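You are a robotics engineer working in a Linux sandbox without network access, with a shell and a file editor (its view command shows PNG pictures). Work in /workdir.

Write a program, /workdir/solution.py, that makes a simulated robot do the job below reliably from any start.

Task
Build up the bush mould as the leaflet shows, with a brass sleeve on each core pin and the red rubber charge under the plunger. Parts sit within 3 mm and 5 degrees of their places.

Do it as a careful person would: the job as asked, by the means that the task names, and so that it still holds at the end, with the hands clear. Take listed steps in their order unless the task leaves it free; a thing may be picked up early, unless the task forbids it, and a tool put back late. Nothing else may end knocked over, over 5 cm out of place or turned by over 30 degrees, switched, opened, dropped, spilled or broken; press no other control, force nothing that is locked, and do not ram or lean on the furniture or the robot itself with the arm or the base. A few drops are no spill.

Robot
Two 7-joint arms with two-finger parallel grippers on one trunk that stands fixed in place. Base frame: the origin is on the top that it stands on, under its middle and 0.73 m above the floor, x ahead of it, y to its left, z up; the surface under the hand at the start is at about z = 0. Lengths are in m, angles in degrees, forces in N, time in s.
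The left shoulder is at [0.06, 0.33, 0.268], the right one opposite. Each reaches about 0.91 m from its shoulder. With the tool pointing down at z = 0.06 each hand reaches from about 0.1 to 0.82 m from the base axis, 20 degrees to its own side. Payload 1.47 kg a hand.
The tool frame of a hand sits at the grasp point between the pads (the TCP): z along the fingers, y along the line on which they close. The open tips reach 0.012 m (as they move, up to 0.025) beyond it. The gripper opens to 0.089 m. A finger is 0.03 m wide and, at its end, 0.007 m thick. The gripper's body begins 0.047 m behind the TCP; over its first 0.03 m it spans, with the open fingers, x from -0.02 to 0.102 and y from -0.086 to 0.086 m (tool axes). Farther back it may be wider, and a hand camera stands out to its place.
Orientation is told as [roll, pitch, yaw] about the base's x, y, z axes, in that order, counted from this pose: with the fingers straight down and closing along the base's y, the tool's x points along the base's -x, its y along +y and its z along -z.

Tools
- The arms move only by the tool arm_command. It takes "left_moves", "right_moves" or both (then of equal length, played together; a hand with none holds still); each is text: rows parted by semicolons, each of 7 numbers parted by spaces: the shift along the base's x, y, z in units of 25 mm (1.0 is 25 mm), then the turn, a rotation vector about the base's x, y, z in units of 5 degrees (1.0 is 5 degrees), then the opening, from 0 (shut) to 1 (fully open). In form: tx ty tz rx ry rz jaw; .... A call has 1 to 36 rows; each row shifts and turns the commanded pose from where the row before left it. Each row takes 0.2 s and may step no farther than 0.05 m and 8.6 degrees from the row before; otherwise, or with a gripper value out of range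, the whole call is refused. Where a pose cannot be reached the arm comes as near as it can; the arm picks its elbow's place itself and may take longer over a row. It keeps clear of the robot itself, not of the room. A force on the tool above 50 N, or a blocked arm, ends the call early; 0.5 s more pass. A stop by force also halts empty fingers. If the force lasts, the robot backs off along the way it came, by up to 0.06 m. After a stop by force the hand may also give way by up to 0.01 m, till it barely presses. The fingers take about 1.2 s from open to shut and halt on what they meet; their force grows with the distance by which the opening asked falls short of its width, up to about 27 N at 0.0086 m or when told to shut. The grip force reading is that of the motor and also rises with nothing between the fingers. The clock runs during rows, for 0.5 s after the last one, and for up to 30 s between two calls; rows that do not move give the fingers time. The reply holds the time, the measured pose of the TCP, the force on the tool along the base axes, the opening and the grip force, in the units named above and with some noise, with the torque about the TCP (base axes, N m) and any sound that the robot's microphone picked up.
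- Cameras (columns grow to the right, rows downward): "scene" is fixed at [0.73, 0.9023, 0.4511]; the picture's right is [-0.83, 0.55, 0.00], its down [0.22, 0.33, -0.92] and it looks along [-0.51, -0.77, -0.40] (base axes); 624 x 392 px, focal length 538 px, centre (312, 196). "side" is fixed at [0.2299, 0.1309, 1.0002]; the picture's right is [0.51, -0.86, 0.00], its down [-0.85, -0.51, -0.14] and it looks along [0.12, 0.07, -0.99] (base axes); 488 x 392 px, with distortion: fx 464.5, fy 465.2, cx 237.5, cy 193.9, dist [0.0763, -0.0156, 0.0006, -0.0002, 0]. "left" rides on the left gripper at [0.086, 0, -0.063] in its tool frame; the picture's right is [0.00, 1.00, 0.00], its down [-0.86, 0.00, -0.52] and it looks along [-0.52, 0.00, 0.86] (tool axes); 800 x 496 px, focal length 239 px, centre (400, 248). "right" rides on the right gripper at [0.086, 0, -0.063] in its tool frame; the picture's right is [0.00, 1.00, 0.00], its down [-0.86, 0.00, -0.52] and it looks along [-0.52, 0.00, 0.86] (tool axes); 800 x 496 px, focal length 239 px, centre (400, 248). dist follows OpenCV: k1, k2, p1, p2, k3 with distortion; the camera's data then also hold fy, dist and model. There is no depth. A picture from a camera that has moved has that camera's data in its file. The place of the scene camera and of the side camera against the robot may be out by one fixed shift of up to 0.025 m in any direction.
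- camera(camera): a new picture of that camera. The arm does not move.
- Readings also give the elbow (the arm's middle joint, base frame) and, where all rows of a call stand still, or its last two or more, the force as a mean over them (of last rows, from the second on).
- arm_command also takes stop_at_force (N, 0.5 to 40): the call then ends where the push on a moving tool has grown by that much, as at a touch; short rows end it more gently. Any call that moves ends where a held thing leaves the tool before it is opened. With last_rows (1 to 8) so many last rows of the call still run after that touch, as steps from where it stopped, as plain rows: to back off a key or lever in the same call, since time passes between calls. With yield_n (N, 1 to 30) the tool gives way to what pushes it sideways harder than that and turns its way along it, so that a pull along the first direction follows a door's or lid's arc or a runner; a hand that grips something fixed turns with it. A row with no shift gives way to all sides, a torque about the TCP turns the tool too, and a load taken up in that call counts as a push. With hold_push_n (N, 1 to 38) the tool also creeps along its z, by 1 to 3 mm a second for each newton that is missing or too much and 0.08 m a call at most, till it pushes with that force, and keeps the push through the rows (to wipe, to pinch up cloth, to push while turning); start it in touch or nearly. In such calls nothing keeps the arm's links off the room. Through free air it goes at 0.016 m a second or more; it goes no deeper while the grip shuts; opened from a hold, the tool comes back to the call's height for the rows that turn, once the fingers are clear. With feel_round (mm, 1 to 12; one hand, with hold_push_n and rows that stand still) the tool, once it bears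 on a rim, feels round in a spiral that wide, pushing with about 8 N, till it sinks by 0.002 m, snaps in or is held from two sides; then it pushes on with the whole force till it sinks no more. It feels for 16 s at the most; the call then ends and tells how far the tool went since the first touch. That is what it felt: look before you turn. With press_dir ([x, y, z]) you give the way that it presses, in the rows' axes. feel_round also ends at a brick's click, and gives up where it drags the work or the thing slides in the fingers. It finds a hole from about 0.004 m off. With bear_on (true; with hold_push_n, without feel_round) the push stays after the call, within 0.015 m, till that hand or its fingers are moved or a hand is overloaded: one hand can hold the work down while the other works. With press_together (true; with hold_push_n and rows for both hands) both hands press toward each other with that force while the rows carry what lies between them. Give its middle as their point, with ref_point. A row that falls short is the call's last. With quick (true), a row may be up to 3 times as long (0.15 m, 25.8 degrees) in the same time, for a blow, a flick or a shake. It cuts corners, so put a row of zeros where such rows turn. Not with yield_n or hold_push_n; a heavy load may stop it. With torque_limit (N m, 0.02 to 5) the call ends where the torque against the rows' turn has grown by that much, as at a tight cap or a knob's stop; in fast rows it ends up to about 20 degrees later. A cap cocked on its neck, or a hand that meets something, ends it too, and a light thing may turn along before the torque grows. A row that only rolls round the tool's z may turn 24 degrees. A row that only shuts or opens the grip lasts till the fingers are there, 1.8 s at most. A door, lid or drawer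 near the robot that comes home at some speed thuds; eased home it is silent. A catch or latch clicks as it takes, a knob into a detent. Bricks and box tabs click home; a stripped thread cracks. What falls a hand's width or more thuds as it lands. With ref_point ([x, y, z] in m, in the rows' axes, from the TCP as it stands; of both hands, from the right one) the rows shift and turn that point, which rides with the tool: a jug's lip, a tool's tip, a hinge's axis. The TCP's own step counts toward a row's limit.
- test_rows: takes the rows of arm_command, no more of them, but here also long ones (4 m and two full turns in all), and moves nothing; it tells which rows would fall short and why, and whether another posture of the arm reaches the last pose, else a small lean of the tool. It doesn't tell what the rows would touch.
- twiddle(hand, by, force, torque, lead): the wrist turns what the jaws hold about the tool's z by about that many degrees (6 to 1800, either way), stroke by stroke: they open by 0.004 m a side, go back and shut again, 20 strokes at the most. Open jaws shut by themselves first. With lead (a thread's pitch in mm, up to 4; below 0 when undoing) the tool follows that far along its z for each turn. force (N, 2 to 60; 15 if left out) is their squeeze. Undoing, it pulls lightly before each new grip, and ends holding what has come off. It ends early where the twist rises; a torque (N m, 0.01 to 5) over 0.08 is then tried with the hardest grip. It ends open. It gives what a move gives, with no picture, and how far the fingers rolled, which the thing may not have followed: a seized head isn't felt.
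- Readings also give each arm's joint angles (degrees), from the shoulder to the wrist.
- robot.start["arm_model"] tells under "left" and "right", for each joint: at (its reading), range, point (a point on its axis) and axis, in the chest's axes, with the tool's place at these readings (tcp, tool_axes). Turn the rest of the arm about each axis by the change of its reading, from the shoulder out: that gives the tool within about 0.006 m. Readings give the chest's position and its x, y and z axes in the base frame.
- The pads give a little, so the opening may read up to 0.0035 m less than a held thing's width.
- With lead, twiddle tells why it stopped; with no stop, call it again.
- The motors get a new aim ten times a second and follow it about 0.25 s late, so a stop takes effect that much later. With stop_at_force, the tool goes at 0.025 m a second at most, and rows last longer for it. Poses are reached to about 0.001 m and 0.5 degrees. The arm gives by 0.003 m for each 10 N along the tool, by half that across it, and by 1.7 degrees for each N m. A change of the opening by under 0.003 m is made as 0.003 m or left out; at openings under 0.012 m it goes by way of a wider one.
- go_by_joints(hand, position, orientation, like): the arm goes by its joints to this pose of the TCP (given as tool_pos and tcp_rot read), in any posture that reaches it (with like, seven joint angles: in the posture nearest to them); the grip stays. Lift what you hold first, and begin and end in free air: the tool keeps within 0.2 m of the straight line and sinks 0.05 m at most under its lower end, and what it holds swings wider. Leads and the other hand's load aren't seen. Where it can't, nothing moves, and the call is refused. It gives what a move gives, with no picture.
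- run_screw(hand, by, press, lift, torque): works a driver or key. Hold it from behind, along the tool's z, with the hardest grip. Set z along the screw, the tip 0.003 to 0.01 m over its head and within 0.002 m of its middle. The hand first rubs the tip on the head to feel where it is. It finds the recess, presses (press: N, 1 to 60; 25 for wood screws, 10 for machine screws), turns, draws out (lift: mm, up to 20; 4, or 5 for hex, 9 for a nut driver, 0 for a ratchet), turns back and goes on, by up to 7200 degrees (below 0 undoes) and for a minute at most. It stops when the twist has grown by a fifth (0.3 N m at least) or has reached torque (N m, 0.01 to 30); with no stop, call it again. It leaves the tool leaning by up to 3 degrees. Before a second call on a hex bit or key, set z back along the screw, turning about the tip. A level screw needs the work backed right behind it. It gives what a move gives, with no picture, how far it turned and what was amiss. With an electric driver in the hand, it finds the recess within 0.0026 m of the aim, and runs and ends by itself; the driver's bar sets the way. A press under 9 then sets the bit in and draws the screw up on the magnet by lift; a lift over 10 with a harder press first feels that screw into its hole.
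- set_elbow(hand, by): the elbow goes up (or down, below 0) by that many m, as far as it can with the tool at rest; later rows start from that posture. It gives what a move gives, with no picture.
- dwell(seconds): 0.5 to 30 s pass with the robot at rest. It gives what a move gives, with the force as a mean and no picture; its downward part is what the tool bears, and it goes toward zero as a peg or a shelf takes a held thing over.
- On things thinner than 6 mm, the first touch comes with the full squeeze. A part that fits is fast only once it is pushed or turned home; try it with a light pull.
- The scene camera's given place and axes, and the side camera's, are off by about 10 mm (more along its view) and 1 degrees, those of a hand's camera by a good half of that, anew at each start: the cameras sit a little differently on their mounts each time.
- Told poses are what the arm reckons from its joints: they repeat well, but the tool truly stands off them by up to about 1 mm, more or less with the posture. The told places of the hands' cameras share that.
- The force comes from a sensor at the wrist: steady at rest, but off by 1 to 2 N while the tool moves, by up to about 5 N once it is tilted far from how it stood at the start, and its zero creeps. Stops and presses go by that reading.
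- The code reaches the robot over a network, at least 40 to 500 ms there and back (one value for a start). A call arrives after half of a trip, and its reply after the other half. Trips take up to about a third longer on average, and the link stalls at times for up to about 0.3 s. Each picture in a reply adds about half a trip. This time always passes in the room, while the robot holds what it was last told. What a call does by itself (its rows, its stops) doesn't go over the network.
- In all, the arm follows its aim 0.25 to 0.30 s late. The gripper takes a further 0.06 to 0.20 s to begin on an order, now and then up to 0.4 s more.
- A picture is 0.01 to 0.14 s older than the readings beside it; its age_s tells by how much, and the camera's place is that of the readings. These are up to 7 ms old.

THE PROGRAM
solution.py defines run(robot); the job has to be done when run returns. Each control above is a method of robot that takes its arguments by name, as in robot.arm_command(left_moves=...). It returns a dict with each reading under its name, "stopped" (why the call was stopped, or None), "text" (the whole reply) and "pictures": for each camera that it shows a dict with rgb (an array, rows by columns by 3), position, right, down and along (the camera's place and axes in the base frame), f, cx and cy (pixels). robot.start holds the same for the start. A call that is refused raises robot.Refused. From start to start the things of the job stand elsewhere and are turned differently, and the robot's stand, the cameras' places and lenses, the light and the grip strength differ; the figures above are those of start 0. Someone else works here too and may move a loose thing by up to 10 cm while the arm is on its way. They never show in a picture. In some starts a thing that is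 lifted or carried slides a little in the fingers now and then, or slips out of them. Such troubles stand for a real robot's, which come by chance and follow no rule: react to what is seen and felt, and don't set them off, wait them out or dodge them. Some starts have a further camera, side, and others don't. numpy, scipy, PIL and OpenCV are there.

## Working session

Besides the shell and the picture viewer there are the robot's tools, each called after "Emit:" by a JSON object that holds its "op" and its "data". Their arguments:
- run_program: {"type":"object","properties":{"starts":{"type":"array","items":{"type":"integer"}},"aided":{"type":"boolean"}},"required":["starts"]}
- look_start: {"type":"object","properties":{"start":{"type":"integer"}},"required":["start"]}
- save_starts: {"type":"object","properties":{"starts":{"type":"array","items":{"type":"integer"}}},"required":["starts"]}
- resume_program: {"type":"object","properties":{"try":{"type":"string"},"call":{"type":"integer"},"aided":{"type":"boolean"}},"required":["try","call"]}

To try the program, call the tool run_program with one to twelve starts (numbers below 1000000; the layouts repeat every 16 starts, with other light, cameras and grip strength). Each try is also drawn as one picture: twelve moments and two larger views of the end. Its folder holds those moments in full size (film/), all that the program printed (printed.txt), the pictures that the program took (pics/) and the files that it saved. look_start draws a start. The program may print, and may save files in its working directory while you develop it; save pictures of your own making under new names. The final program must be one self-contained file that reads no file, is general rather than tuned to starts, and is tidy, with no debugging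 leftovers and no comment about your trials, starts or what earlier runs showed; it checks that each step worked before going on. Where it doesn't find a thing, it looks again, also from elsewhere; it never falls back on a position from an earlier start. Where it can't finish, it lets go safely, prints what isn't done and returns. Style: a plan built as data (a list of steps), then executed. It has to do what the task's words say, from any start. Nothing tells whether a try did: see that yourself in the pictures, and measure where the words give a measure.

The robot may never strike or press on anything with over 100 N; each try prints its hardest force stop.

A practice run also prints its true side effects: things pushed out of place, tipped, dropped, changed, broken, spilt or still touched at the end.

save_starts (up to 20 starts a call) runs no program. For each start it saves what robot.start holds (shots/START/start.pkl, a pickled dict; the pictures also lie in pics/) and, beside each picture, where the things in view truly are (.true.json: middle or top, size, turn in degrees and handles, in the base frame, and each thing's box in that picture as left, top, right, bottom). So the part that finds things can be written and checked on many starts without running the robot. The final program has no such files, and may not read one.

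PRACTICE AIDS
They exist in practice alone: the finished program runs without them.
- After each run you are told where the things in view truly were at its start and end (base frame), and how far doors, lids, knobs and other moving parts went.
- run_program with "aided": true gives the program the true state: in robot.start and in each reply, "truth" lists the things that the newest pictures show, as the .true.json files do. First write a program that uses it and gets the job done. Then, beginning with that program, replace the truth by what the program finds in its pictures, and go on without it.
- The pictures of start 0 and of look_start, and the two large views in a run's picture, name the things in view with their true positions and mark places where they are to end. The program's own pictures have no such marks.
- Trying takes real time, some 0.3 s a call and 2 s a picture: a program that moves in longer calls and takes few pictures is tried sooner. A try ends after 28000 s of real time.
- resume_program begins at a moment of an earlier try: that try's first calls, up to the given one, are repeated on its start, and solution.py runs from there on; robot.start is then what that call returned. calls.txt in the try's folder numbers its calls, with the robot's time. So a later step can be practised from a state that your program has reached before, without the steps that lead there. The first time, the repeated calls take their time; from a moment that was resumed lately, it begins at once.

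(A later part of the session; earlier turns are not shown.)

View /workdir/tmp/open_mould.png

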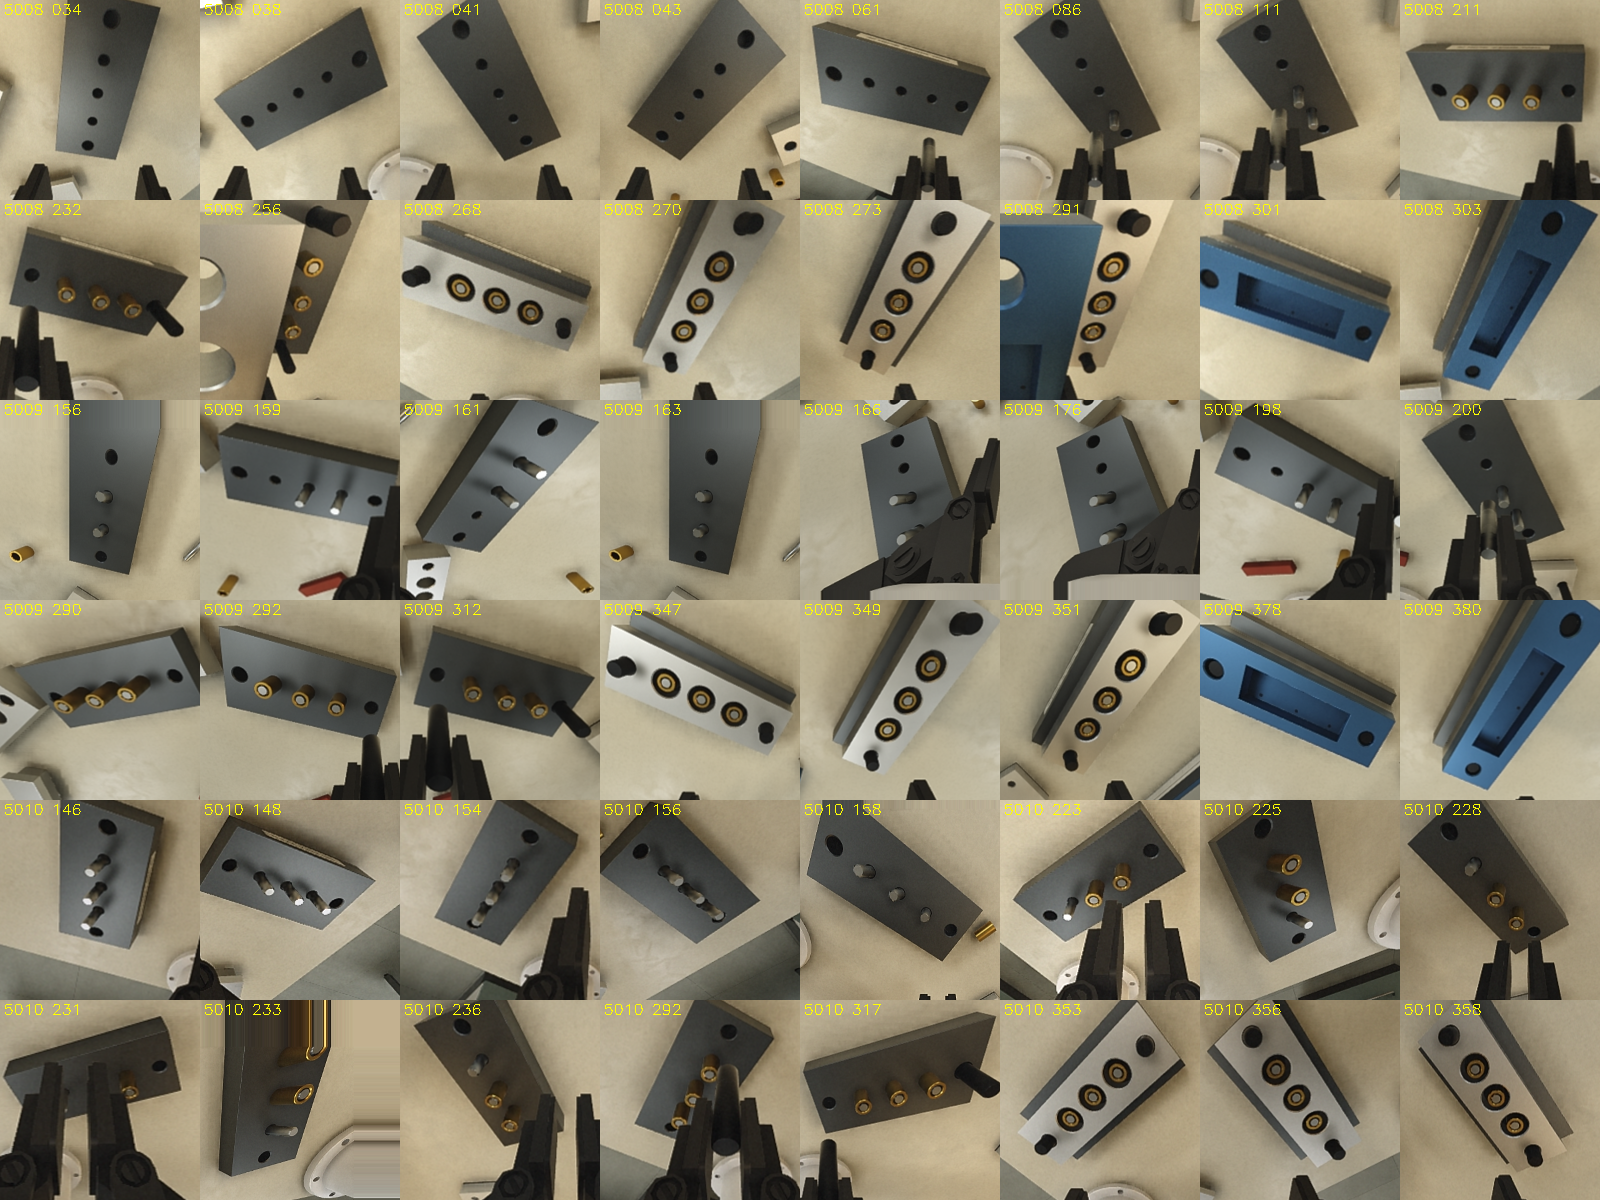

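```bash
cd /workdir; md5sum solution.py runs/054_start5000/solution.py runs/055_start5015/solution.py; python -m py_compile solution.py && echo compiles; grep -nE '^(import|from) ' solution.py; echo ---; grep -nEi 'DEV|log_|HOOK|pickle|open\(|truth|imread|imwrite|np\.load|trial|earlier run|practice|start [0-9]' solution.py; echo ---; sed -n 1,22p solution.py; echo ---; grep -c 'slipped' runs/05[45]_start*/printed.txt; cat runs/05[45]_start*/printed.txt | sed 's/^[^:]*: //' | sort | uniq -c
```

```text
0dec216d5557c42f0dc54becdb46b4e6  solution.py
0dec216d5557c42f0dc54becdb46b4e6  runs/054_start5000/solution.py
0dec216d5557c42f0dc54becdb46b4e6  runs/055_start5015/solution.py
compiles
6:import itertools
7:from dataclasses import dataclass, field, replace
9:import cv2
10:import numpy as np
11:from scipy.spatial.transform import Rotation
---
---
"""Builds up the bush mould as its leaflet shows.

The hand cameras find the parts by their known outlines. Each part is looked at from close by, gripped,
measured again in the fingers, set in its place by feel and checked there before the next one is taken.
"""
import itertools
from dataclasses import dataclass, field, replace

import cv2
import numpy as np
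from scipy.spatial.transform import Rotation

# ---------------------------------------------------------------------------------------------------
# Poses: 4 x 4 matrices, lengths in metres, angles in degrees
# ---------------------------------------------------------------------------------------------------

MM = 0.001
DOWN = np.diag([-1.0, 1.0, -1.0, 1.0])


def pose(x=0.0, y=0.0, z=0.0, yaw=0.0, pitch=0.0, roll=0.0):
    out = np.eye(4)
---
runs/054_start5000/printed.txt:1
runs/054_start5001/printed.txt:0
runs/054_start5002/printed.txt:3
runs/054_start5003/printed.txt:0
runs/054_start5004/printed.txt:2
runs/054_start5005/printed.txt:0
runs/054_start5006/printed.txt:0
runs/054_start5007/printed.txt:0
runs/055_start5008/printed.txt:0
runs/055_start5009/printed.txt:1
runs/055_start5010/printed.txt:2
runs/055_start5011/printed.txt:0
runs/055_start5012/printed.txt:0
runs/055_start5013/printed.txt:1
runs/055_start5014/printed.txt:2
runs/055_start5015/printed.txt:0
     16 The mould is built.
      2 the brass sleeve isn't where it was
     12 the part has slipped out of the fingers
      1 the rubber charge isn't where it was
      1 there is no room for the hand
```

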